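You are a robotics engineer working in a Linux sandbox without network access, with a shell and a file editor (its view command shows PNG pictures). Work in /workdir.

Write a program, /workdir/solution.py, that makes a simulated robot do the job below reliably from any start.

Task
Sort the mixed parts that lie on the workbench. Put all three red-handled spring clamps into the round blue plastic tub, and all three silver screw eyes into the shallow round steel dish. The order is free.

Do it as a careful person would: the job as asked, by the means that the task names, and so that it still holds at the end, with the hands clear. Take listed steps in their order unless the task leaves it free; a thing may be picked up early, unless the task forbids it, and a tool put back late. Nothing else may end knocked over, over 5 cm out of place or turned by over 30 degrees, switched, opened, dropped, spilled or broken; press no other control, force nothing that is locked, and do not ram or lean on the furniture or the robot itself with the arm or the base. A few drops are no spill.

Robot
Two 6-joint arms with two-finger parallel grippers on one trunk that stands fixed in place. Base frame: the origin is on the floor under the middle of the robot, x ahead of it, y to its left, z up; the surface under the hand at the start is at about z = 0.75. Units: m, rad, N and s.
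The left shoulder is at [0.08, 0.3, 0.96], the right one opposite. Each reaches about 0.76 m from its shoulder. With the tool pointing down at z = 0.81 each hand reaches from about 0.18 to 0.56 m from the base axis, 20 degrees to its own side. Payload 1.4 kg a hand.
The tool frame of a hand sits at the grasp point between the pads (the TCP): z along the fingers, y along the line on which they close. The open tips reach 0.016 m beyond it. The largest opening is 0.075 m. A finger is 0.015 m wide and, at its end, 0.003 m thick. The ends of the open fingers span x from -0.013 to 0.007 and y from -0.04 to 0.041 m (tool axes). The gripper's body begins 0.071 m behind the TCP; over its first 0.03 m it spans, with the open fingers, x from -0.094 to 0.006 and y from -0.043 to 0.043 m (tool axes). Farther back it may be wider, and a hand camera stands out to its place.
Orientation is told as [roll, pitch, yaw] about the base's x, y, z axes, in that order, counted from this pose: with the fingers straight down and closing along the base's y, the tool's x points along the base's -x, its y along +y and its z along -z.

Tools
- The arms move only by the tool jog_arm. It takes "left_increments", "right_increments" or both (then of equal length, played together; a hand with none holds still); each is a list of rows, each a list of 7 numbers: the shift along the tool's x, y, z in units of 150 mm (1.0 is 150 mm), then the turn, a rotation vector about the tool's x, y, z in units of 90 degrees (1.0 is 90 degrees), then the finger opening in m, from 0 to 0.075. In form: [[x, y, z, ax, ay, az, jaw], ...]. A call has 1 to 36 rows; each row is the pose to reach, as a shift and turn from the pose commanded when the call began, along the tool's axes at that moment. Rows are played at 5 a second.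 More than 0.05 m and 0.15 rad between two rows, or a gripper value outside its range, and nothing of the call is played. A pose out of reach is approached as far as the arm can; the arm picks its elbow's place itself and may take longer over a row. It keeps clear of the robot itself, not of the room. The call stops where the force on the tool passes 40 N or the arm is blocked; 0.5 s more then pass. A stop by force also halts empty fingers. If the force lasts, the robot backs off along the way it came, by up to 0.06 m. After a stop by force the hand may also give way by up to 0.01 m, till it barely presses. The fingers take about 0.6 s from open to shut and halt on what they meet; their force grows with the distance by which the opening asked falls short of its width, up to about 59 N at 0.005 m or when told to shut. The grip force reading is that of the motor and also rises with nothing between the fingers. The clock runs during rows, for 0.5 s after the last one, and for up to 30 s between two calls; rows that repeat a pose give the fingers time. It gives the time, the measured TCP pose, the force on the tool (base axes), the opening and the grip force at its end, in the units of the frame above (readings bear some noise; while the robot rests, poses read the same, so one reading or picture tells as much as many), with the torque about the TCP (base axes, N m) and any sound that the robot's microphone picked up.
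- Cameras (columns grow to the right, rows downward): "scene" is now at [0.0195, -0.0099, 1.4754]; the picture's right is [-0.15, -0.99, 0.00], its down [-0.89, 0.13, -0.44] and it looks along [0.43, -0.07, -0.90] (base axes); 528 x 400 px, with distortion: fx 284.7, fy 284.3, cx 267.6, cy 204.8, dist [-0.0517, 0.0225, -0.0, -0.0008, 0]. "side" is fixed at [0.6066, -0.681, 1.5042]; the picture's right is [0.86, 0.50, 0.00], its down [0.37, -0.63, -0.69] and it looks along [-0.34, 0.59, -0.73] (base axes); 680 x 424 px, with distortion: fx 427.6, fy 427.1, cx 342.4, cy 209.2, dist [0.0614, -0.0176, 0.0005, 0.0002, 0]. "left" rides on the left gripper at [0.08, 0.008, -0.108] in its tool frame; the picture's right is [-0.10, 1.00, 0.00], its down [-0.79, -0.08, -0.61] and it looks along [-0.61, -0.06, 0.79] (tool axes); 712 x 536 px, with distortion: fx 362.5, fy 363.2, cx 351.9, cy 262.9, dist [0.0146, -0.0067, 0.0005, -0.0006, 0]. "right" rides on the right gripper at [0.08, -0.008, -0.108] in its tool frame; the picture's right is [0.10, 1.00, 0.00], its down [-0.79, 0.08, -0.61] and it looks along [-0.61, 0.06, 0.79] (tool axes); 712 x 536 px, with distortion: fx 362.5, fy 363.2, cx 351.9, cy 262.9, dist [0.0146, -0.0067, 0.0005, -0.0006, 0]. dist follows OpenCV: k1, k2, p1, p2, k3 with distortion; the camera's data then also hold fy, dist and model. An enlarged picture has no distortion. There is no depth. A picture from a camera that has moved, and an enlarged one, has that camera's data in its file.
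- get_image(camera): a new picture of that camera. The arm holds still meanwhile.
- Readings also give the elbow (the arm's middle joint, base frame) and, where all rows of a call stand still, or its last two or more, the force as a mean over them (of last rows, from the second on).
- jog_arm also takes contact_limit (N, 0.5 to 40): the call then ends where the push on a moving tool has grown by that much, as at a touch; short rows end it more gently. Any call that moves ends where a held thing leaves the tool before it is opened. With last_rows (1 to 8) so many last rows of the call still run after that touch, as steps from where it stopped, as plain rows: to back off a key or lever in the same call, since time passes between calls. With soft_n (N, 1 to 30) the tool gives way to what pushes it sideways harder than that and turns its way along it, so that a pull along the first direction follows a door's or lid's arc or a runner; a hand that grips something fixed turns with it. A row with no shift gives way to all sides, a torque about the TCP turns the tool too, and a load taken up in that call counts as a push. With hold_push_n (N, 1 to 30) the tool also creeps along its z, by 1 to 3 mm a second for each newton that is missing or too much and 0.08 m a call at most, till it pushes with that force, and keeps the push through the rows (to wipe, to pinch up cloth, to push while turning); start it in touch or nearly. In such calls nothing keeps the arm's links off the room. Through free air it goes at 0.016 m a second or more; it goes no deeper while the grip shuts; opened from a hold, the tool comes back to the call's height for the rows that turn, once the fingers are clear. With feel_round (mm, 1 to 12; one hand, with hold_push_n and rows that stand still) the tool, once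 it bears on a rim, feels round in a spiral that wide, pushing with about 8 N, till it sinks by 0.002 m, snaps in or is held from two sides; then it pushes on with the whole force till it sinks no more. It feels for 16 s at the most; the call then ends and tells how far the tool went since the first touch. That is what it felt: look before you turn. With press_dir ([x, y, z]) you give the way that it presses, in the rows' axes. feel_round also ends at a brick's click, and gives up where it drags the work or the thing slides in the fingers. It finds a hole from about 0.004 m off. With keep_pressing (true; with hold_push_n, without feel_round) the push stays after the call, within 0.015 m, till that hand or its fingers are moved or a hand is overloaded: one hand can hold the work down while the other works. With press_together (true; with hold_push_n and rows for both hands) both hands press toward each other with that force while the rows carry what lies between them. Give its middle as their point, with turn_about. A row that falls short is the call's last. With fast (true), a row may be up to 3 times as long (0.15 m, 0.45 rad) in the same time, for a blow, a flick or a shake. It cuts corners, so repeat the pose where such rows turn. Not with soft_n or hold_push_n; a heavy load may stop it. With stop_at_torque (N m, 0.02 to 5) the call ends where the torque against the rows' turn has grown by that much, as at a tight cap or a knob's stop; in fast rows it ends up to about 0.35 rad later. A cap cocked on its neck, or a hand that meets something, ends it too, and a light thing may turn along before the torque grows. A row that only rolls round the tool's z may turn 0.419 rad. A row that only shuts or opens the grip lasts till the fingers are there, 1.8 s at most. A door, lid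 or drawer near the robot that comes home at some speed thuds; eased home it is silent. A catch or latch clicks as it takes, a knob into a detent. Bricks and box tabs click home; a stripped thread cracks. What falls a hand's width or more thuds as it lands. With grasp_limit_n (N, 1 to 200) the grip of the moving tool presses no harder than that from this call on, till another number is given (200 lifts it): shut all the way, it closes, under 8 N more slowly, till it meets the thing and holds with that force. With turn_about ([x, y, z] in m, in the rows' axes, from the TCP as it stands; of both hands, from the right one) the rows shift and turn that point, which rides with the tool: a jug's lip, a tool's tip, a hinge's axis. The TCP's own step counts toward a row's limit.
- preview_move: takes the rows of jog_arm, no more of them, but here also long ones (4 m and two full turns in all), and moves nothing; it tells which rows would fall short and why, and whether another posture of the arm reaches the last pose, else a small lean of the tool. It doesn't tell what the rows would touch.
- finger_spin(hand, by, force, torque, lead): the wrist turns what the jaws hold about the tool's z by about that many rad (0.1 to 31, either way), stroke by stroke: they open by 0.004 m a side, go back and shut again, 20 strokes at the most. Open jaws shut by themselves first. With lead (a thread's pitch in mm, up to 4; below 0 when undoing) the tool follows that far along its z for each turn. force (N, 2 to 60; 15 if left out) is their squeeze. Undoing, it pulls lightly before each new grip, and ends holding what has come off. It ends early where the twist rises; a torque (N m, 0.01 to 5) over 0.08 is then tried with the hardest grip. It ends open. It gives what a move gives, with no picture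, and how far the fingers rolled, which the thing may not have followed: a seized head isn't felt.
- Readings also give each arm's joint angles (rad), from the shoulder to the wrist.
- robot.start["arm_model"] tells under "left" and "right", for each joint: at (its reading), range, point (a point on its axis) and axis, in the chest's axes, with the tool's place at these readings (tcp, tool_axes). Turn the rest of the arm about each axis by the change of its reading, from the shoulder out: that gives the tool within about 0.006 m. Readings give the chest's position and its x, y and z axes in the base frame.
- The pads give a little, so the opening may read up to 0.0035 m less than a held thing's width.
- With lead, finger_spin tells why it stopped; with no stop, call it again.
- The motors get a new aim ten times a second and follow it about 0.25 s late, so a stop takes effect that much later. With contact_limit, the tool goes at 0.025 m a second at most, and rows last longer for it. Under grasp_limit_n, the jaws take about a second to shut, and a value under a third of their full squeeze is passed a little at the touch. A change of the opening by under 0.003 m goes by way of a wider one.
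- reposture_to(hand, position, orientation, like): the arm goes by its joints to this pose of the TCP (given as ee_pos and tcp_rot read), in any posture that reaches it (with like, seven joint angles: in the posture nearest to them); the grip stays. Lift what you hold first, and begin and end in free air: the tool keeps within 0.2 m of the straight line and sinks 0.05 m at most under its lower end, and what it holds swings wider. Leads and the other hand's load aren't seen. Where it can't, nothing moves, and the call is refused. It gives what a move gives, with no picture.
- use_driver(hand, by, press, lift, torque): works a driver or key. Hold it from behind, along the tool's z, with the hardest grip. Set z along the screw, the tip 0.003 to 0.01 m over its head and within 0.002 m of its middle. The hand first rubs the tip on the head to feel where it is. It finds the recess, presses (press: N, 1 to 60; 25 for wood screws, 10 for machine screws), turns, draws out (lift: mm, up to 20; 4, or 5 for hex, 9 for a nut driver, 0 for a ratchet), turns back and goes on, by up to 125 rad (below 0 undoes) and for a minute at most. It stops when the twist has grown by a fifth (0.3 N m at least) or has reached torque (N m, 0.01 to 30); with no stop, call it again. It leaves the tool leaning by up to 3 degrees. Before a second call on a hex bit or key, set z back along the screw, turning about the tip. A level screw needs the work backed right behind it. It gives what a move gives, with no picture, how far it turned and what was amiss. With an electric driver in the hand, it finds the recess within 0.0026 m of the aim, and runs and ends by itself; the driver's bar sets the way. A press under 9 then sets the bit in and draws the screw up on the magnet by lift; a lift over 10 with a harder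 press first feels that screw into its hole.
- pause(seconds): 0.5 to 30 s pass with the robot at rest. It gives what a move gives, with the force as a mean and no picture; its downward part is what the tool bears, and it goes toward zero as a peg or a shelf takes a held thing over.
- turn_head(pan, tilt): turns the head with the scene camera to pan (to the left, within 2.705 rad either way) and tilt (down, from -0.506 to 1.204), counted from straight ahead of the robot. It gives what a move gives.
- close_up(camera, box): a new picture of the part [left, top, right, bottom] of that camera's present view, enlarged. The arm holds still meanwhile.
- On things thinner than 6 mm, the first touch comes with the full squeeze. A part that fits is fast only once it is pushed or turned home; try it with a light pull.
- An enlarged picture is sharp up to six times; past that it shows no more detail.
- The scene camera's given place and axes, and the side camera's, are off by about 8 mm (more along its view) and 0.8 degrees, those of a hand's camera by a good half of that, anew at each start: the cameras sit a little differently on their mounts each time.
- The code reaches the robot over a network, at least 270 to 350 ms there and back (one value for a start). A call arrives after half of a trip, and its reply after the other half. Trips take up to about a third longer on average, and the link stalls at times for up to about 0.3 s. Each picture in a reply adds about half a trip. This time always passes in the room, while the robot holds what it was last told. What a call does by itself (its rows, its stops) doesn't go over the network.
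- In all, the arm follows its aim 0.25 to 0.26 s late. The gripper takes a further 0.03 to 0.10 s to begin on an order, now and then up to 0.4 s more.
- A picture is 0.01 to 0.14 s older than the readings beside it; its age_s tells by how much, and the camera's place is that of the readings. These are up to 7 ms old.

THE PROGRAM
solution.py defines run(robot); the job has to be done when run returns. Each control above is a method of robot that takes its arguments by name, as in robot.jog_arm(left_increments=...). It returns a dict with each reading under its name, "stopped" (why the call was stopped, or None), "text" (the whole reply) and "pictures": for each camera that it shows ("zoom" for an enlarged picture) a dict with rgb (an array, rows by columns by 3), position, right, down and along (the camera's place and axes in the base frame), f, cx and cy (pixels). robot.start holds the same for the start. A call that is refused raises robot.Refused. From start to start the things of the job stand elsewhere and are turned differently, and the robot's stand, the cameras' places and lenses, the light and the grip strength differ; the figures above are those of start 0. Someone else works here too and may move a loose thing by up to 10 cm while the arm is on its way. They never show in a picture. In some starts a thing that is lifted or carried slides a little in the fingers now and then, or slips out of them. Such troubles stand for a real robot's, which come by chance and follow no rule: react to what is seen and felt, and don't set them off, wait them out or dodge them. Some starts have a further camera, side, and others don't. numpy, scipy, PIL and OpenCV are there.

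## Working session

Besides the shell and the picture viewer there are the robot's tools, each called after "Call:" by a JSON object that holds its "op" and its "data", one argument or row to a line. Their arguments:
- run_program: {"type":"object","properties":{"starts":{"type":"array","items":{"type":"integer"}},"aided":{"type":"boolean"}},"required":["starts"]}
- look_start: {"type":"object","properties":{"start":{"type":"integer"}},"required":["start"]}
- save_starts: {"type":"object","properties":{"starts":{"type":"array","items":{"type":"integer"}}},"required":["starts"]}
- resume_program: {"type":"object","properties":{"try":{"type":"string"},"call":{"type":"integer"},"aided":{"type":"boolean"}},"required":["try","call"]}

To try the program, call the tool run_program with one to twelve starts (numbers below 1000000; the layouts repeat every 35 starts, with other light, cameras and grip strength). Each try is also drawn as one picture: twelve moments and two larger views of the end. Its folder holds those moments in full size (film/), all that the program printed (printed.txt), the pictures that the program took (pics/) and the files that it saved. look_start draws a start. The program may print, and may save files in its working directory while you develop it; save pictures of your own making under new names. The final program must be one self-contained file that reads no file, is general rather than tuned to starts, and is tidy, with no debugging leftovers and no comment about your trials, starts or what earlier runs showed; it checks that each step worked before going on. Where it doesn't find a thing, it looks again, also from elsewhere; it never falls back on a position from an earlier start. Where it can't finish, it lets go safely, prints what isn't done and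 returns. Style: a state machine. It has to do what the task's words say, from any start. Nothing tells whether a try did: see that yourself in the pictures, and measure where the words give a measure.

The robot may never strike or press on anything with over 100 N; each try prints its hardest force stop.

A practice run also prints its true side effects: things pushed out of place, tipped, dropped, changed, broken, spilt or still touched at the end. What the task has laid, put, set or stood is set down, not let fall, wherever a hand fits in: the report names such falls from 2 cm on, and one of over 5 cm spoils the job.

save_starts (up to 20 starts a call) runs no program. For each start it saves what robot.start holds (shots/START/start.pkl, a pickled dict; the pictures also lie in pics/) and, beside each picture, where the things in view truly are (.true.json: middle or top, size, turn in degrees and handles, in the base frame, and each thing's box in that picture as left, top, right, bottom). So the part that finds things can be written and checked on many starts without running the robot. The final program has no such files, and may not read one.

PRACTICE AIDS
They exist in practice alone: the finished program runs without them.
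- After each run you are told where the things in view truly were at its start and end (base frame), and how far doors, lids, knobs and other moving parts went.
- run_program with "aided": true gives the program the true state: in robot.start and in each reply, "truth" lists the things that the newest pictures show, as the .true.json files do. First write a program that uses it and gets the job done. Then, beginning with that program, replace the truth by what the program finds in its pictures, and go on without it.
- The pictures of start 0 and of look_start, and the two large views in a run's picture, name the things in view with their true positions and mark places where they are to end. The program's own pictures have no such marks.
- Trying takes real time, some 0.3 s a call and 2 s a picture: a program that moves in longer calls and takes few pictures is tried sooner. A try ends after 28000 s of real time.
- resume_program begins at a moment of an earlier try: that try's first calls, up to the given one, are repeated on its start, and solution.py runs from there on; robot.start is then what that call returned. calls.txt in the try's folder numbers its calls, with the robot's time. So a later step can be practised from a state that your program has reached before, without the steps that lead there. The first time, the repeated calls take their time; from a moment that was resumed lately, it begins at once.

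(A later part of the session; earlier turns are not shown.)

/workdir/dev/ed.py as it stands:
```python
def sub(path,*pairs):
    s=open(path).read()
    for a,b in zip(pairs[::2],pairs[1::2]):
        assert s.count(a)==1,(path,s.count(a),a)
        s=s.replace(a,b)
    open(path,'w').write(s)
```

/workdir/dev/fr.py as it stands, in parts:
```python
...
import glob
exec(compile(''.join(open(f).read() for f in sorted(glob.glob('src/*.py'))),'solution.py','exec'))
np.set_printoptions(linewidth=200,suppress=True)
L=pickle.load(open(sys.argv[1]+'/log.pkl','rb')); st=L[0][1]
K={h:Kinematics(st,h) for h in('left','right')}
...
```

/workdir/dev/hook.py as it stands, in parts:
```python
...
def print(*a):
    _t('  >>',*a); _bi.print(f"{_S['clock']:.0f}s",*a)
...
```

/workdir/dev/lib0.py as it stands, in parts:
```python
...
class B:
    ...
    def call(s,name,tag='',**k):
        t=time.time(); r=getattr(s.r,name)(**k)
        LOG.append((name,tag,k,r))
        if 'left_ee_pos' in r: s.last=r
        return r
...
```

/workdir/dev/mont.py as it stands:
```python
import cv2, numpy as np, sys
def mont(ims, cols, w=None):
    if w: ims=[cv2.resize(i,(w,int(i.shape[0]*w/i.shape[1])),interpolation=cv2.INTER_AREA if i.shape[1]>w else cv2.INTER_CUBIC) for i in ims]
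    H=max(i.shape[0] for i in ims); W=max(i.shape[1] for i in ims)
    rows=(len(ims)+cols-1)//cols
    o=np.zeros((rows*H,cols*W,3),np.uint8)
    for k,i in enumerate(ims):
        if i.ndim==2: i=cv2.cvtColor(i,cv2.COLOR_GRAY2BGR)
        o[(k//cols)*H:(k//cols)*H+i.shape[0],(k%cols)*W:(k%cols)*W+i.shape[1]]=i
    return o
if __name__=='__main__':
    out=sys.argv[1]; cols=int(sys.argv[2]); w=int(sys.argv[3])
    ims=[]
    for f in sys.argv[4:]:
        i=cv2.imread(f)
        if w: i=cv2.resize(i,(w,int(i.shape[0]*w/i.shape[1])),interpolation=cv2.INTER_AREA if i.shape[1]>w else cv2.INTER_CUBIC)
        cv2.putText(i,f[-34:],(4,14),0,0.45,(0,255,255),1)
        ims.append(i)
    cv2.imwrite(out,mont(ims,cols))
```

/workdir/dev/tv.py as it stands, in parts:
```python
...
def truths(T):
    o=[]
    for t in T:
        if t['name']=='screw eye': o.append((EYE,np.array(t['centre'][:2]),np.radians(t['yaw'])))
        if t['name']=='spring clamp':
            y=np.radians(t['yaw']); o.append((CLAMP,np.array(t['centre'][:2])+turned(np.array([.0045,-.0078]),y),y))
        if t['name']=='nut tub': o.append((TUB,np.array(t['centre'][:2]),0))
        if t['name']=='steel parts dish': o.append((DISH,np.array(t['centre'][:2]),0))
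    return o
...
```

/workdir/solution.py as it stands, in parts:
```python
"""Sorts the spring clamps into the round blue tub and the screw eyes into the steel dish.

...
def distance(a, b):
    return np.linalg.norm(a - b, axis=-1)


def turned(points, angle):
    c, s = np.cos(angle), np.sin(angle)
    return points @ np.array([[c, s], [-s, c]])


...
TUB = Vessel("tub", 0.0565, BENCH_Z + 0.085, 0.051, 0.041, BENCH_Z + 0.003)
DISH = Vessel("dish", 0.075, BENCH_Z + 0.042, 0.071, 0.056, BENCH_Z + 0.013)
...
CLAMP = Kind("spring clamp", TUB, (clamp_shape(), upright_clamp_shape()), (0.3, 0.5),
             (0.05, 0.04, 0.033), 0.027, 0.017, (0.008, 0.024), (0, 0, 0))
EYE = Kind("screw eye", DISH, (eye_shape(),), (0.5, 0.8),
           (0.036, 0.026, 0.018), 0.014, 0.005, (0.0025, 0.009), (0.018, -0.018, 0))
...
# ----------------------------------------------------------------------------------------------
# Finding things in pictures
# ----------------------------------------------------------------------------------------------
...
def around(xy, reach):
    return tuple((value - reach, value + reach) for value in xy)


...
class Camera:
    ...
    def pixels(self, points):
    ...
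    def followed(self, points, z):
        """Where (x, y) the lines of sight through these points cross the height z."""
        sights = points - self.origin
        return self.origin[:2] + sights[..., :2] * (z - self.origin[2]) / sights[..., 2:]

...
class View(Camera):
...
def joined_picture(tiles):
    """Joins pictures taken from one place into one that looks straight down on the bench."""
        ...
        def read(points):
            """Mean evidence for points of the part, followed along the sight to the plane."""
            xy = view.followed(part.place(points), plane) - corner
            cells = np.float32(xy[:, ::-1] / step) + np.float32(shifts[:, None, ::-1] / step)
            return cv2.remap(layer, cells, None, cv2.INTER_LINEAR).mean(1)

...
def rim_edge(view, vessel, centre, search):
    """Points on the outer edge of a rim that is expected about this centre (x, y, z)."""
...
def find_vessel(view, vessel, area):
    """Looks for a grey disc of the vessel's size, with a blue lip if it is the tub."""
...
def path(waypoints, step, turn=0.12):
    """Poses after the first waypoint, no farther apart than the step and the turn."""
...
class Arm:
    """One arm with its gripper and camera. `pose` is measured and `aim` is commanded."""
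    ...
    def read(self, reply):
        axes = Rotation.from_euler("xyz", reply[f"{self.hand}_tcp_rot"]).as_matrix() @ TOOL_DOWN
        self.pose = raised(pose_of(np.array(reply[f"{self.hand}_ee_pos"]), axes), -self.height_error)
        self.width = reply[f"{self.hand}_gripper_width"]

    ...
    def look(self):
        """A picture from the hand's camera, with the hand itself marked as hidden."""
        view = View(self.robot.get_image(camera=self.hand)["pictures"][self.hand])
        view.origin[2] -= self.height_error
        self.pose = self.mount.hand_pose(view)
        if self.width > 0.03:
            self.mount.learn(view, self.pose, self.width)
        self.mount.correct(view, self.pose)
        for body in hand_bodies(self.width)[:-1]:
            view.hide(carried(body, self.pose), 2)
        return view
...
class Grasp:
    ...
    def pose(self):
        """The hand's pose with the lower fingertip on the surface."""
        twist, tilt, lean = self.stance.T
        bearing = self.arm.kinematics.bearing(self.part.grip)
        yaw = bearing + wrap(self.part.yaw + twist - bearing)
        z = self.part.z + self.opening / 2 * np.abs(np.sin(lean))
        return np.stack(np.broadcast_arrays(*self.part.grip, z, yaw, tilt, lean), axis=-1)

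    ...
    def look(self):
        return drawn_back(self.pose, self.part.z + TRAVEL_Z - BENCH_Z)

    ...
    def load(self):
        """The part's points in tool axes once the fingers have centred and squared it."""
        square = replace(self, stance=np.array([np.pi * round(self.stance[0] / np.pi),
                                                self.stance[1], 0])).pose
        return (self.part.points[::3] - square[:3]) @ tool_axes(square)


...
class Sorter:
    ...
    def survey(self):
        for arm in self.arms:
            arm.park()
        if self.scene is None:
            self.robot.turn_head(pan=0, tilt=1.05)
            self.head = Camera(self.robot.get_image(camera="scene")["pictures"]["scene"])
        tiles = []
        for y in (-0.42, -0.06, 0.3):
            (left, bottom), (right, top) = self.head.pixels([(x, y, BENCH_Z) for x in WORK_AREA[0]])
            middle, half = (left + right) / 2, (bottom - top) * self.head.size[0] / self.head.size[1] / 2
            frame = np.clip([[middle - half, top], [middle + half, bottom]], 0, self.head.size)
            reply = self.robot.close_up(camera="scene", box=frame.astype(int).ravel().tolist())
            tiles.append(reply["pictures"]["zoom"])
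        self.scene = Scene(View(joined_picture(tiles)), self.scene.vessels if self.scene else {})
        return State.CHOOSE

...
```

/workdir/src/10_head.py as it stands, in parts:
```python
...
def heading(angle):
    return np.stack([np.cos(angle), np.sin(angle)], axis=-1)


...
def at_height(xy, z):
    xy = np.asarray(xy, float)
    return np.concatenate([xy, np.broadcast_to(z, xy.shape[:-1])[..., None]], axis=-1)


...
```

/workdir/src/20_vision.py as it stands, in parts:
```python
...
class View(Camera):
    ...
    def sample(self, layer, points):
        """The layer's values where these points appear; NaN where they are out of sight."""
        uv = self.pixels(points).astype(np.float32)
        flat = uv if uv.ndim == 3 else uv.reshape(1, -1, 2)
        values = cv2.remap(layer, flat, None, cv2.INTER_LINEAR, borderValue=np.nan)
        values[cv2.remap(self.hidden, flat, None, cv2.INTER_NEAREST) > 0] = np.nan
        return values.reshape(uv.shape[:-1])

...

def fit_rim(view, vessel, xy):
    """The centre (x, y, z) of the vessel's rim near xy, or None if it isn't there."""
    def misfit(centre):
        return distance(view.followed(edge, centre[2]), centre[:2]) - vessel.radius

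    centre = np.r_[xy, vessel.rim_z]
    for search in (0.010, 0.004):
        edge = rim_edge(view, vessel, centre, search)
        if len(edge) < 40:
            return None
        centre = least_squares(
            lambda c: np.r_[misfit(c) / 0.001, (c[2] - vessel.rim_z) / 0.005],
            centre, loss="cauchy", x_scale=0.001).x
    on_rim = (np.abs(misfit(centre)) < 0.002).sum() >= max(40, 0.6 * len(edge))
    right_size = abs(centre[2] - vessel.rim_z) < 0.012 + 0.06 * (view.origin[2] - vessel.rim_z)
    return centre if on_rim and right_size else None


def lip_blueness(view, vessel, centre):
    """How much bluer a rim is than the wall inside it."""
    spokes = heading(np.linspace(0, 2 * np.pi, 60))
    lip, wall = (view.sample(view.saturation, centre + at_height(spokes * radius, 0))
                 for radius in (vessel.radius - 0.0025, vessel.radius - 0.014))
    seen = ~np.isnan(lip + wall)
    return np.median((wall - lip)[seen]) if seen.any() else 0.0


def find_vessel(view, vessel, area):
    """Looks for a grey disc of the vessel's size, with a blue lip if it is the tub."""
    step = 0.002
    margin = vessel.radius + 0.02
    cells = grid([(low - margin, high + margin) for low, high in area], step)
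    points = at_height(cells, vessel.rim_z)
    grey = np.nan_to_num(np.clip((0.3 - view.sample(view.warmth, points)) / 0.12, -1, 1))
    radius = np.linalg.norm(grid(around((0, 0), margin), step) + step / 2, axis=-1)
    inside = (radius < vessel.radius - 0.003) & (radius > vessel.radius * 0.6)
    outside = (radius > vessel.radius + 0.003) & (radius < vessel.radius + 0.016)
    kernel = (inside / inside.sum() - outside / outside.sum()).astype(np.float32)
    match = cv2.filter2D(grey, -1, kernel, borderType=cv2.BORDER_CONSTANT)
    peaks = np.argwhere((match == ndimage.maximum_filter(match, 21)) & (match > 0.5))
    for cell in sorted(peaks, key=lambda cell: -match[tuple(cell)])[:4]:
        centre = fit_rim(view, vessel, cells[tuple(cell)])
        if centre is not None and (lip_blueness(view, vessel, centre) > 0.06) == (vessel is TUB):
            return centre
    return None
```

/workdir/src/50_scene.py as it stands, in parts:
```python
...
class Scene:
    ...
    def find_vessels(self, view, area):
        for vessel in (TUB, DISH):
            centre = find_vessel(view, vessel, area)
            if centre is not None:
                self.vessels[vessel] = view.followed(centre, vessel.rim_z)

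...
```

```bash
cd /workdir
cat > dev/replay.py <<'E'
import sys,time,glob,pickle; sys.path.insert(0,'dev')
exec(compile(''.join(open(f).read() for f in sorted(glob.glob('src/*.py'))),'solution.py','exec'))
from mont import *
np.set_printoptions(linewidth=200,suppress=True)
def unpack(r):
    r=dict(r); r['pictures']={c:{**p,'rgb':cv2.imdecode(p['rgb'],1)[...,::-1].copy()} for c,p in r.get('pictures',{}).items()}; return r
def truths(T):
    o=[]
    for t in T:
        if t['name']=='screw eye': o.append((EYE,np.array(t['centre']),np.radians(t['yaw'])))
        if t['name']=='spring clamp':
            y=np.radians(t['yaw']); o.append((CLAMP,np.array(t['centre'])+np.r_[turned(np.array([.0045,-.0078]),y),0],y))
        if t['name']=='nut tub': o.append((TUB,np.array(t['centre']),0))
        if t['name']=='steel parts dish': o.append((DISH,np.array(t['centre']),0))
    return o
def hand_views(run,want=lambda n,state:True):
    """yields (call number, state, arm, view, picture, truth)"""
    L=pickle.load(open(run+'/log.pkl','rb'))
    class R:
        start=unpack(L[0][1])
        def get_image(camera): return R.reply
        def close_up(camera,box): return R.reply
    arms={h:Arm(R,h) for h in('left','right')}; T=[]
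    for e in L[1:]:
        if e[0]!='call': continue
        _,n,state,name,k,r=e
        if 'truth' in r:
            new=truths(r['truth']); T=new+[t for t in T if t[0] in(TUB,DISH) and not any(u[0] is t[0] for u in new)]
        if 'left_ee_pos' in r:
            for a in arms.values(): a.read(r)
        if name=='get_image' and k['camera'] in arms and (want(n,state) or n<40):
            a=arms[k['camera']]; R.reply=unpack(r); v=a.look()
            if want(n,state): yield n,state,a,v,R.reply['pictures'][k['camera']],T
def surveys(run):
    L=pickle.load(open(run+'/log.pkl','rb')); tiles=[]
    for e in L[1:]:
        if e[0]=='call' and e[3]=='close_up' and e[4]['camera']=='scene':
            tiles.append(unpack(e[5])['pictures']['zoom'])
            if len(tiles)==3: yield e[1],joined_picture(tiles),truths(e[5].get('truth',[])); tiles=[]
def dots(im,v,pts,col=(0,255,0),r=1):
    for u in v.pixels(pts): cv2.circle(im,tuple(u.round().astype(int)),r,col,-1)
def label(im,s): cv2.putText(im,s,(4,22),0,.7,(0,255,255),2); return im
E
cat > dev/tves.py <<'E'
from replay import *
rows=[]; ims=[]
for run in sys.argv[1:]:
    for n,state,a,v,pic,T in hand_views(run):
        for V in (TUB,DISH):
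            t=[x for x in T if x[0] is V]
            c=find_vessel(v,V,around(a.pose[:2],.2))
            if c is None:
                if state=='carry' and t and distance(t[0][1][:2],a.pose[:2])<.05: print(run[-7:],n,state,V.name,'MISSED')
                continue
            edge=rim_edge(v,V,c,.004); m=np.abs(distance(v.followed(edge,c[2]),c[:2])-V.radius)
            e=np.r_[c[:2]-t[0][1][:2],c[2]-V.rim_z]*1000; f=(v.followed(c,V.rim_z)-t[0][1][:2])*1000
            rows.append((run[-7:],n,state,a.hand[0],V.name,round(distance(t[0][1][:2],a.pose[:2])*1000),e.round(),f.round(),len(edge),(m<.002).sum(),(m<.001).sum()))
            if np.abs(e[:2]).max()>25 and len(ims)<6:
                im=pic['rgb'][...,::-1].copy(); dots(im,v,edge,r=2); ims.append(label(im,f'{n} {V.name}'))
seen=set()
for r in rows:
    key=(r[0],r[2],r[3],r[4],r[5]//15)
    if key not in seen or np.abs(r[6][:2]).max()>25: print(*r)
    seen.add(key)
if ims: cv2.imwrite('dev/m1.png',mont(ims,3,560))
E
rm -f dev/m1.png; time python dev/tves.py runs/007_start1 runs/007_start10
```

```text
_start1 13 approach l dish 168 [-14.   2.  10.] [-2.  5.] 52 52 51
_start1 25 carry l dish 22 [  6. -13.   3.] [  8. -14.] 70 65 58
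_start1 32 carry l dish 30 [  4. -16.   3.] [  5. -17.] 65 61 61
_start1 85 approach l dish 132 [-2. -0.  1.] [-1. -1.] 97 87 54
_start1 88 descend l dish 134 [-21.  -3.   6.] [-7. -6.] 60 52 39
_start1 184 approach r tub 112 [-4.  7. -7.] [-9.  6.] 65 65 61
_start1 201 carry r tub 35 [ 3.  4. -2.] [1. 4.] 100 95 69
_start1 209 carry r tub 15 [ 3.  7. -1.] [2. 7.] 89 84 65
_start1 260 approach r dish 225 [ 7. 16. -7.] [-2.  9.] 44 44 42
_start1 302 approach r tub 156 [-2. -4. 11.] [7. 4.] 60 56 52
_start1 321 approach l dish 139 [10. -2. 11.] [ 16. -11.] 61 61 59
_start1 350 approach r dish 223 [ 4. 15. -5.] [-2. 11.] 48 48 47
_start1 364 carry r tub 13 [ 3.  6. -1.] [2. 5.] 92 92 80
_start1 417 approach r tub 171 [-13.  13.  -2.] [-15.  13.] 59 48 45
_start1 496 approach r dish 139 [-6. 10.  9.] [ 5. 13.] 87 64 34
_start1 509 approach l dish 153 [-9. -2. -1.] [-9. -2.] 68 66 43
_start1 666 approach l tub 178 [-13.  19.  19.] [15. -3.] 44 41 35
_start1 666 approach l dish 193 [-13.  -5.  -3.] [-16.  -6.] 46 46 43
_start1 696 approach l dish 196 [-14.  -4.  -3.] [-16.  -5.] 44 44 43
_start1 761 approach l dish 194 [ 116. -332.   -4.] [ 108. -325.] 68 54 35
_start1 775 approach r tub 190 [ 17.  -1. -19.] [-14.  23.] 56 52 34
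_start1 996 approach l tub 193 [ 17. -19.  -1.] [ 15. -17.] 69 58 39
_start1 996 approach l dish 194 [ 114. -328.   -3.] [ 108. -324.] 67 54 32
_start1 1009 approach l tub 260 [12. -2.  4.] [ 21. -10.] 58 40 26
_start1 1038 approach r dish 126 [-5. 17.  5.] [ 0. 19.] 87 60 41
_start1 1161 search r tub 124 [ 1. -5.  8.] [ 4. 10.] 112 80 43
_start1 1166 search l dish 91 [  5. -13.   9.] [  8. -23.] 91 79 61
_start1 1189 search r tub 113 [-2.  6. -0.] [-2.  5.] 108 102 58
_start1 1208 search l dish 123 [-0. -1.  6.] [ 5. -3.] 101 97 58
_start1 1210 search l dish 309 [15. 18. 11.] [24.  5.] 50 50 50
start10 13 approach r tub 208 [ 3. -2. -1.] [ 1. -3.] 62 56 44
start10 13 approach r dish 372 [  12. -136.    0.] [  13. -136.] 58 44 40
start10 24 carry r tub 23 [-3.  4. -5.] [-8.  1.] 111 93 47
start10 24 carry r dish 185 [-2. 13. -1.] [-3. 11.] 95 59 33
start10 56 approach l dish 161 [ 5. 13.  4.] [7. 9.] 88 88 66
start10 67 carry l dish 39 [  6. -13.   1.] [  6. -14.] 72 69 66
start10 76 carry l tub 179 [ 7.  7. 18.] [ 14. -25.] 59 55 49
start10 76 carry l dish 26 [  4. -13.   0.] [  4. -13.] 69 66 65
start10 94 carry l tub 180 [ 6. 11. 18.] [ 15. -24.] 60 59 47
start10 132 descend l dish 124 [-2.  7. -1.] [-4.  8.] 70 47 22
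start10 165 approach r tub 123 [  2.   2. -19.] [-17.   2.] 76 68 66
start10 165 approach r dish 153 [  1.   8. -13.] [-13.  -3.] 83 66 38
start10 253 carry l tub 200 [10.  9. 15.] [ 18. -18.] 62 56 49
start10 321 carry r tub 13 [-2.  4. -6.] [-7.  2.] 98 95 61
start10 321 carry r dish 161 [-3. -2.  5.] [2. 4.] 90 59 37
start10 329 carry r dish 165 [ -5. -19.  17.] [12.  6.] 69 49 38
start10 446 approach l dish 126 [16.  4.  5.] [20.  1.] 78 78 51
start10 449 descend l dish 118 [10.  4.  6.] [18.  1.] 61 61 56
start10 481 approach r tub 163 [-10. -14.  18.] [-2. 14.] 60 52 45
start10 496 approach r tub 140 [-2. -5.  4.] [ 3. -2.] 65 54 49
start10 496 approach r dish 308 [9. 1. 1.] [10.  2.] 56 46 38
start10 544 approach r tub 185 [ 12.  -7. -15.] [ -7. -10.] 54 51 51
start10 561 carry r dish 144 [ 1. 16. -6.] [-4.  9.] 73 56 28
start10 569 carry r dish 125 [-2.  1.  2.] [0. 3.] 66 46 30
start10 634 carry l tub 142 [ 1.  6. 18.] [  7. -21.] 64 55 43
start10 717 approach l tub 122 [-7. -5. -6.] [-15.  -5.] 94 58 42
start10 730 approach l dish 146 [17.  5.  6.] [22.  1.] 99 97 69
start10 754 carry l dish 11 [ 4. -9.  2.] [ 5. -9.] 85 81 70
start10 768 carry l tub 151 [10. -0.  9.] [ 14. -12.] 83 65 53
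start10 982 approach l dish 169 [-6. 11. 15.] [13. -0.] 90 75 58
start10 1045 approach l tub 162 [9. 6. 7.] [22. -3.] 72 44 25
start10 1121 approach l dish 239 [ -24. -140.   14.] [  -1. -144.] 81 63 47
start10 1134 approach l dish 195 [10.  2. -3.] [4. 6.] 75 54 37
start10 1168 let_go l dish 10 [  6. -14.   3.] [  9. -16.] 88 78 56
start10 1177 approach l dish 187 [-11.  13.  18.] [16. -3.] 91 72 42
start10 1194 carry l tub 125 [ 3. -4. 12.] [  8. -21.] 76 68 42
start10 1203 carry l tub 104 [ 4. -6. 10.] [  8. -18.] 90 83 51
real	0m42.562s
user	0m38.828s
sys	0m3.319s
```

View /workdir/dev/m1.png

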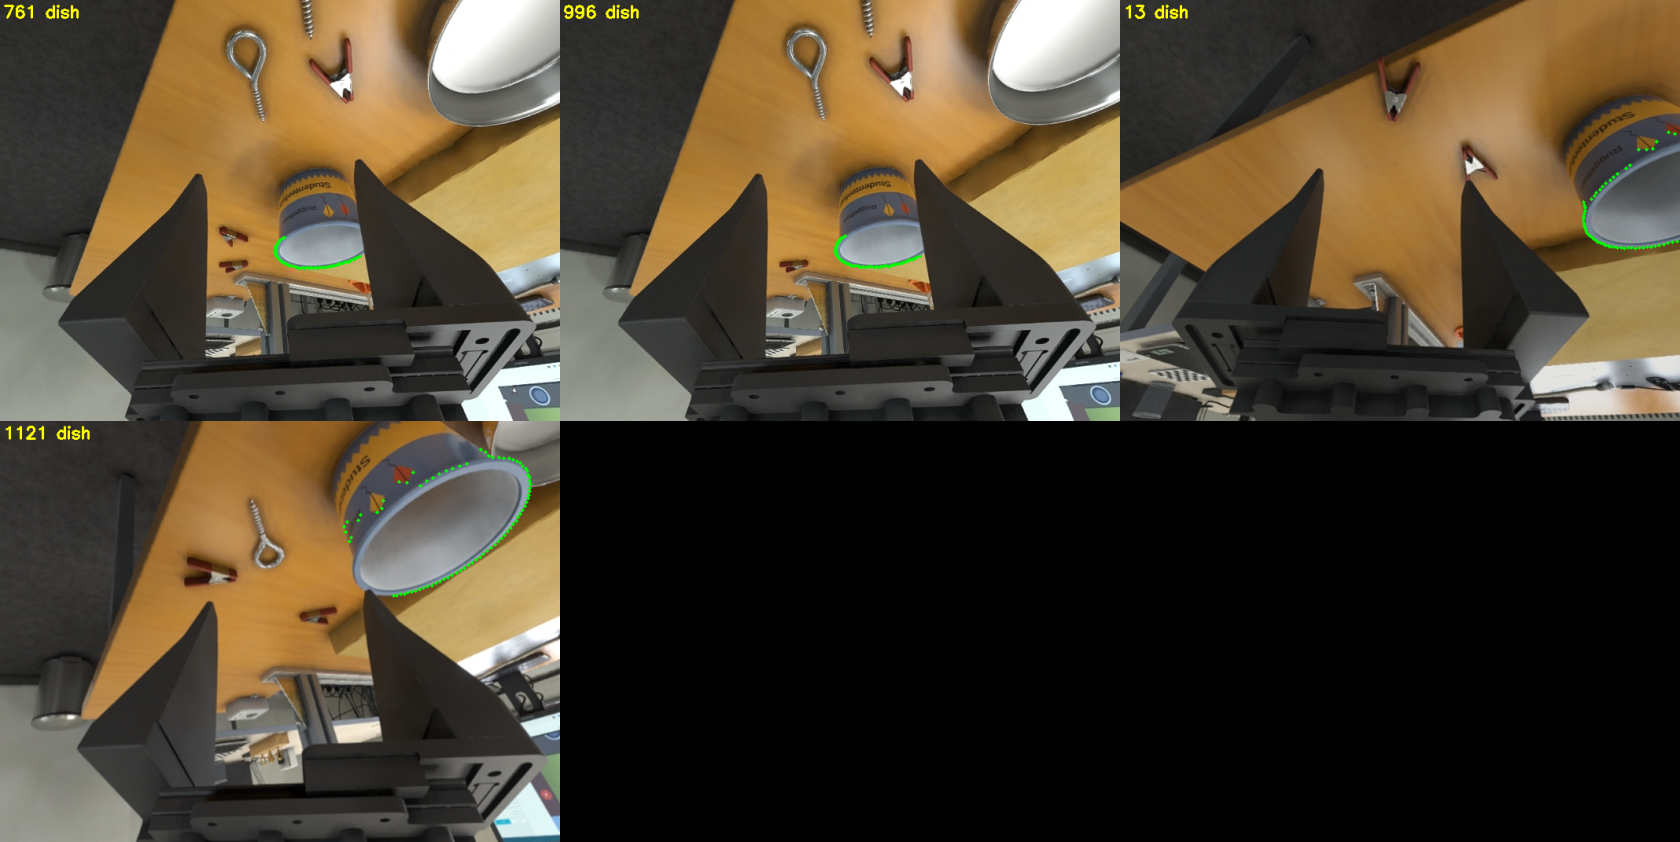

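```bash
cd /workdir; cat > dev/tves2.py <<'E'
from replay import *
ims=[]
for run in sys.argv[1:]:
    last=None; shown=0
    for n,state,a,v,pic,T in hand_views(run,lambda n,s:s in('carry','descend','lower')):
        cl=[t for t in T if t[0] is CLAMP and distance(t[1],a.pose[:3])<.035]
        if not cl: continue
        if state=='descend':
            if a.pose[2]<.762: last=(n,((cl[0][1]-a.pose[:3])*1000).round(1))
            continue
        t=[x for x in T if x[0] is TUB][0]; c=find_vessel(v,TUB,around(a.pose[:2],.1))
        if c is None: print(n,'none'); continue
        edge=rim_edge(v,TUB,c,.004); m=(distance(v.followed(edge,c[2]),c[:2])-TUB.radius)
        print(run[-7:],n,state,a.hand[0],a.pose.round(3),'clamp-tip at touch',last,'now',((cl[0][1]-a.pose[:3])*1000).round(1),'true-seen tub',((np.r_[t[1][:2],.835]-c)*1000).round(1),len(edge),m.std().round(4))
        if shown<3 and n%3==0:
            im=pic['rgb'][...,::-1].copy(); dots(im,v,edge,r=2); dots(im,v,c+at_height(TUB.radius*heading(np.linspace(0,6.28,90)),0),(0,0,255)); ims.append(label(im,f'{n}')); shown+=1
cv2.imwrite('dev/m1.png',mont(ims,3,640))
E
rm -f dev/m1.png; time python dev/tves2.py runs/007_start1 runs/007_start10 | cut -c1-220 | awk 'NR%2==1'
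```

```text
_start1 201 carry r [ 0.539 -0.126  0.871  0.357  0.35   0.009] clamp-tip at touch (194, array([2.8, 1.1, 2.3])) now [ 2.   0.4 -3.7] true-seen tub [-2.8 -4.5  1.8] 100 0.0012
_start1 218 carry r [ 0.569 -0.143  0.877  0.302  0.365  0.008] clamp-tip at touch (194, array([2.8, 1.1, 2.3])) now [ 2.8 -2.2 -3.6] true-seen tub [-3.3 -7.5  1.4] 90 0.0014
_start1 235 carry r [ 0.571 -0.142  0.879  0.3    0.366  0.004] clamp-tip at touch (194, array([2.8, 1.1, 2.3])) now [ 2.2 -2.2 -4.1] true-seen tub [-3.6 -7.7  1.3] 87 0.0007
_start1 373 carry r [ 0.566 -0.148  0.876  0.29   0.338  0.007] clamp-tip at touch (360, array([ 9.3, -5.5,  2.6])) now [4.7 0.3 0.4] true-seen tub [-3.5 -6.   0.7] 92 0.001
_start1 388 carry r [ 0.568 -0.146  0.877  0.292  0.344  0.008] clamp-tip at touch (360, array([ 9.3, -5.5,  2.6])) now [ 5.3 -0.4  1.2] true-seen tub [-3.5 -6.9  0.7] 91 0.0008
_start1 435 carry r [ 0.539 -0.124  0.882  0.345  0.367  0.009] clamp-tip at touch (431, array([ 6., -5.,  3.])) now [ 1.8 -0.5  1.5] true-seen tub [-2.9 -6.   2.2] 108 0.0015
_start1 449 carry r [ 0.568 -0.143  0.881  0.293  0.362  0.012] clamp-tip at touch (431, array([ 6., -5.,  3.])) now [ 2.4 -1.3  0.7] true-seen tub [-3.6 -7.7  1. ] 88 0.0007
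_start1 467 carry r [ 0.569 -0.142  0.879  0.297  0.356  0.011] clamp-tip at touch (431, array([ 6., -5.,  3.])) now [ 2.8 -2.2  1. ] true-seen tub [-3.8 -7.7  1.5] 88 0.0007
_start1 841 carry r [ 0.568 -0.145  0.87   0.289  0.332  0.002] clamp-tip at touch (832, array([-6.3,  2.1,  3.1])) now [-6.8 -4.   1.4] true-seen tub [-3.7 -4.5  1. ] 88 0.0014
_start1 859 carry r [ 0.568 -0.149  0.872  0.286  0.331  0.005] clamp-tip at touch (832, array([-6.3,  2.1,  3.1])) now [-6.5 -4.7  1.5] true-seen tub [-3.6 -4.9  0.5] 90 0.0017
_start1 914 carry r [ 0.557 -0.119  0.888  0.338  0.368  0.003] clamp-tip at touch (910, array([ 3.6, -4.4, -0.9])) now [ 2.7 -0.6 -0.9] true-seen tub [-4.9 -6.4  2.8] 90 0.0006
_start1 930 carry r [ 0.566 -0.147  0.875  0.283  0.342  0.002] clamp-tip at touch (910, array([ 3.6, -4.4, -0.9])) now [ 3.8 -1.3 -1.3] true-seen tub [-3.5 -5.6  0.9] 86 0.0008
_start1 944 carry r [ 0.568 -0.147  0.884  0.287  0.354  0.001] clamp-tip at touch (910, array([ 3.6, -4.4, -0.9])) now [ 4.2 -1.7 -1.8] true-seen tub [-4.1 -6.2  0.7] 84 0.0008
start10 321 carry r [ 0.484 -0.055  0.882  0.519  0.354 -0.002] clamp-tip at touch (317, array([-2.5, -0. ,  4. ])) now [-4.3 -3.1  5. ] true-seen tub [ 2.1 -4.3  6.3] 98 0.0012
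start10 338 carry r [ 0.489 -0.06   0.87   0.511  0.331 -0.003] clamp-tip at touch (317, array([-2.5, -0. ,  4. ])) now [-4.  -3.   4.7] true-seen tub [ 1.8 -3.2  5.1] 96 0.0013
start10 353 carry r [ 0.488 -0.059  0.865  0.511  0.331 -0.002] clamp-tip at touch (317, array([-2.5, -0. ,  4. ])) now [-4.  -3.6  3.8] true-seen tub [ 2.  -3.3  4.4] 107 0.0013
start10 400 carry r [ 0.488 -0.059  0.868  0.51   0.333  0.   ] clamp-tip at touch (385, array([ 1.5, -2.5,  4.5])) now [-1.9 -0.1  5.2] true-seen tub [ 1.  -2.2  4.8] 102 0.0015
start10 413 carry r [ 0.489 -0.061  0.866  0.507  0.334 -0.   ] clamp-tip at touch (385, array([ 1.5, -2.5,  4.5])) now [-1.5 -0.8  5.7] true-seen tub [ 1.7 -2.5  4.6] 104 0.0011
start10 561 carry r [ 0.48  -0.035  0.881  0.56   0.362 -0.001] clamp-tip at touch (557, array([ 1.8, -0.6,  5.9])) now [1.3 0.8 5.2] true-seen tub [ 3.3 -4.3  4. ] 110 0.0013
start10 577 carry r [ 0.485 -0.017  0.875  0.589  0.353 -0.001] clamp-tip at touch (557, array([ 1.8, -0.6,  5.9])) now [-0.4  2.9  5.2] true-seen tub [ 1.3 -3.   5.2] 97 0.0009
start10 588 carry r [ 0.485 -0.018  0.873  0.587  0.345  0.   ] clamp-tip at touch (557, array([ 1.8, -0.6,  5.9])) now [-0.4  3.2  4.9] true-seen tub [ 1.3 -2.6  5.1] 99 0.0011
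start10 1280 carry r [ 0.484 -0.014  0.874  0.588  0.354 -0.006] clamp-tip at touch (1270, array([15.5,  1.8,  4. ])) now [11.9 11.3  3.9] true-seen tub [ 1.8 -3.2  5.6] 98 0.0009
start10 1295 carry r [ 0.485 -0.016  0.872  0.584  0.349 -0.004] clamp-tip at touch (1270, array([15.5,  1.8,  4. ])) now [11.6 11.3  3.5] true-seen tub [ 1.5 -3.2  5.2] 97 0.0009
real	0m13.591s
user	0m9.652s
sys	0m3.712s
```

View /workdir/dev/m1.png

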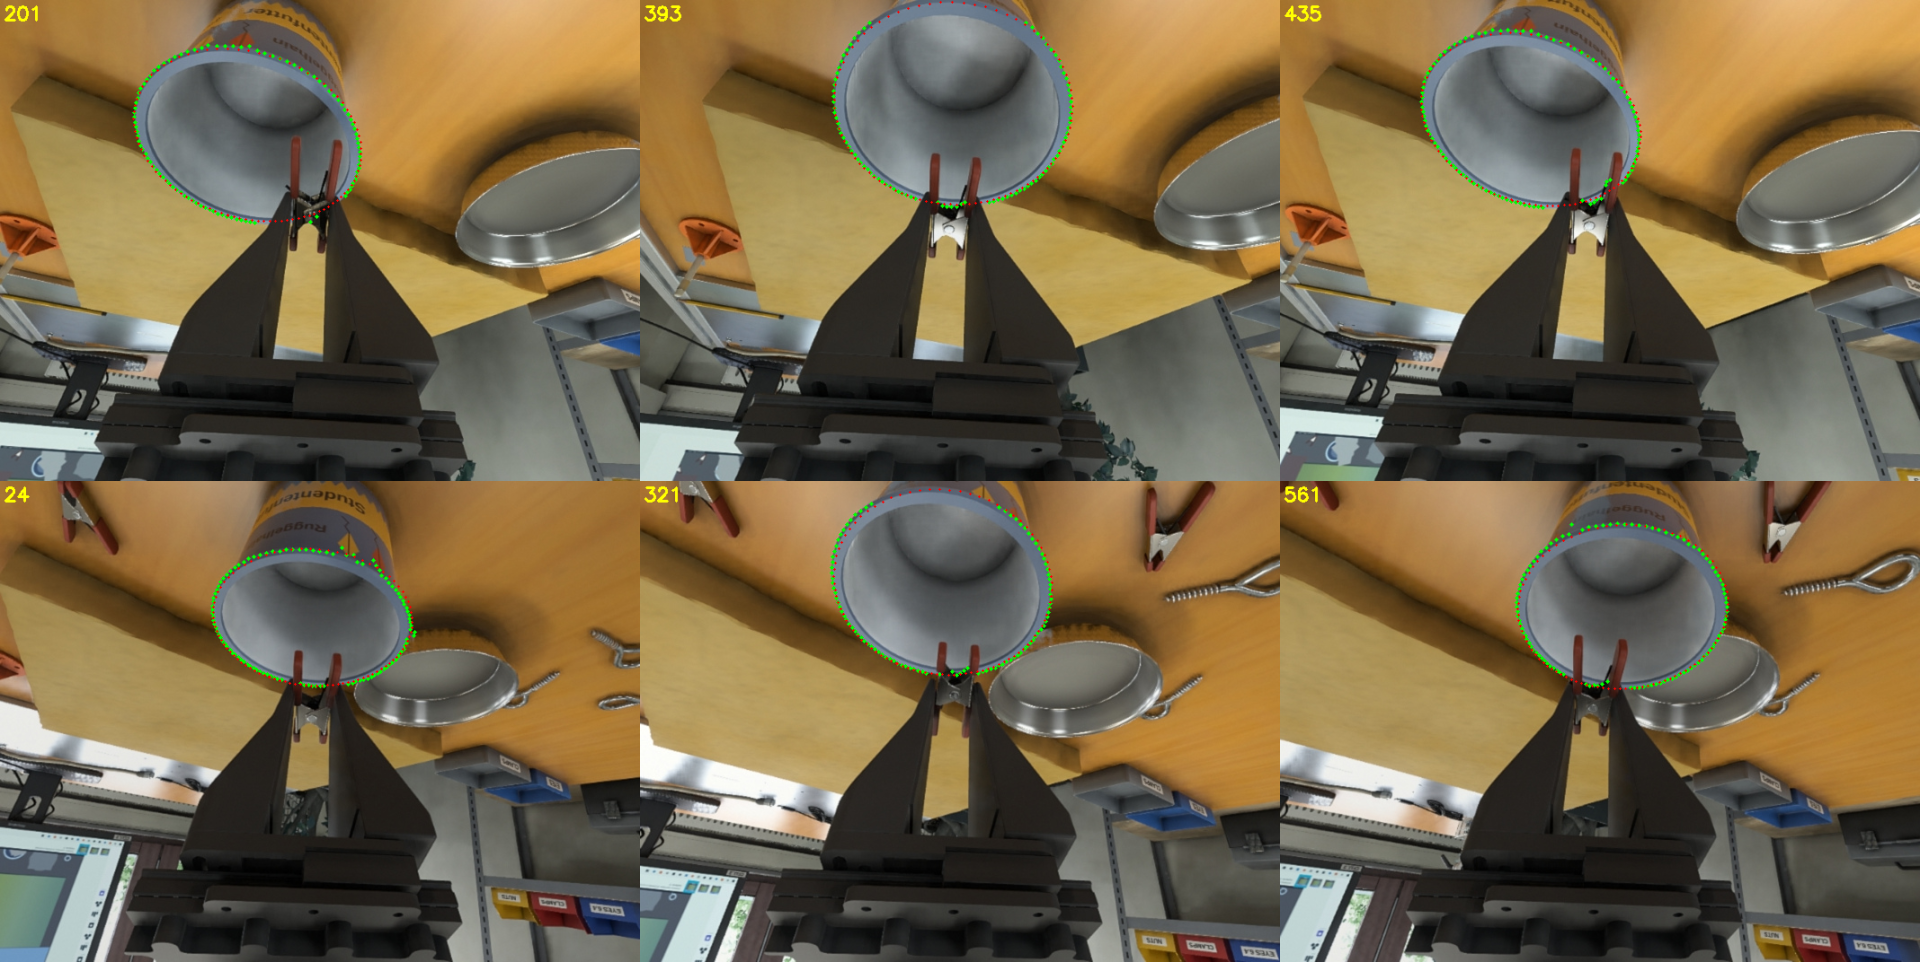

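```bash
cd /workdir; python - <<'E'
import sys; sys.path.insert(0,'dev')
from ed import sub
s=open('src/20_vision.py').read()
a=s.index('def fit_rim'); b=s.index('def find_vessel')
s=s[:a]+'''def fit_rim(view, vessel, xy):
    """The centre (x, y, z) of the vessel's rim near xy, or None if it isn't there."""
    def misfit(centre):
        return distance(view.followed(edge, centre[2]), centre[:2]) - vessel.radius

    centre = np.r_[xy, vessel.rim_z]
    for search in (0.010, 0.004):
        edge = rim_edge(view, vessel, centre, search)
        if len(edge) < 40:
            return None
        centre = least_squares(
            lambda c: np.r_[misfit(c) / 0.001, (c[2] - vessel.rim_z) / 0.005],
            centre, loss="cauchy", x_scale=0.001).x
    on_rim = edge[np.abs(misfit(centre)) < 0.002]
    if len(on_rim) < max(40, 0.6 * len(edge)):
        return None
    lip, wall = (view.sample(view.saturation, centre + (on_rim - centre) * share)
                 for share in (0.96, 0.75))
    blue_lip = np.median(np.nan_to_num(wall - lip)) > 0.06
    if DEBUG: print('blue',vessel.name,np.median(np.nan_to_num(wall - lip)).round(3),len(on_rim),len(edge),centre.round(3))
    right_size = abs(centre[2] - vessel.rim_z) < 0.012 + 0.06 * (view.origin[2] - vessel.rim_z)
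    return centre if right_size and blue_lip == (vessel is TUB) else None


'''+s[b:]
s=s.replace("""        if centre is not None and (lip_blueness(view, vessel, centre) > 0.06) == (vessel is TUB):""","""        if centre is not None:""")
open('src/20_vision.py','w').write(s)
E
cat > dev/tves3.py <<'E'
from replay import *
import replay; replay.DEBUG=True
import io,contextlib
res={}
for run in sys.argv[1:]:
    for n,state,a,v,pic,T in hand_views(run):
        for V in (TUB,DISH):
            f=io.StringIO()
            with contextlib.redirect_stdout(f): find_vessel(v,V,around(a.pose[:2],.2))
            for l in f.getvalue().splitlines():
                w=l.replace('[',' ').replace(']',' ').split(); c=np.array(w[5:8],float); t=[x for x in T if x[0] is V][0]
                res.setdefault((V.name,bool(distance(c[:2],t[1][:2])<.04)),[]).append((float(w[2]),int(w[3]),n))
for k,v in res.items(): v=sorted(v); print(k,len(v),v[:8],v[-8:])
E
python dev/tves3.py runs/007_start1 runs/007_start10
```

```text
('tub', False) 105 [(-0.086, 57, 1166), (-0.056, 49, 1172), (-0.022, 56, 24), (-0.019, 61, 1175), (-0.018, 51, 321), (-0.016, 51, 338), (-0.015, 66, 242), (-0.013, 62, 165)] [(0.035, 64, 76), (0.036, 74, 192), (0.05, 49, 1172), (0.059, 42, 400), (0.081, 43, 129), (0.083, 49, 609), (0.091, 47, 800), (0.095, 51, 1053)]
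('tub', True) 127 [(0.082, 61, 761), (0.085, 61, 996), (0.09, 53, 717), (0.145, 44, 888), (0.151, 55, 13), (0.154, 54, 1132), (0.156, 54, 775), (0.156, 55, 1079)] [(0.238, 75, 1235), (0.239, 46, 993), (0.239, 89, 577), (0.243, 46, 1067), (0.243, 66, 310), (0.244, 41, 13), (0.247, 44, 745), (0.247, 87, 582)]
('dish', True) 167 [(-0.072, 59, 24), (-0.064, 54, 1134), (-0.05, 60, 1038), (-0.044, 72, 1177), (-0.043, 51, 88), (-0.042, 52, 582), (-0.04, 67, 1119), (-0.037, 44, 260)] [(0.029, 66, 1203), (0.029, 68, 1226), (0.03, 67, 1215), (0.032, 47, 1274), (0.032, 53, 1300), (0.032, 66, 76), (0.037, 69, 1235), (0.041, 56, 1287)]
('dish', False) 58 [(-0.072, 42, 888), (0.012, 52, 996), (0.028, 54, 761), (0.092, 66, 1121), (0.125, 60, 717), (0.127, 45, 13), (0.149, 103, 1189), (0.168, 83, 421)] [(0.242, 91, 1274), (0.244, 86, 561), (0.245, 83, 1300), (0.247, 84, 577), (0.248, 88, 588), (0.25, 81, 569), (0.254, 86, 582), (0.261, 84, 1280)]
```

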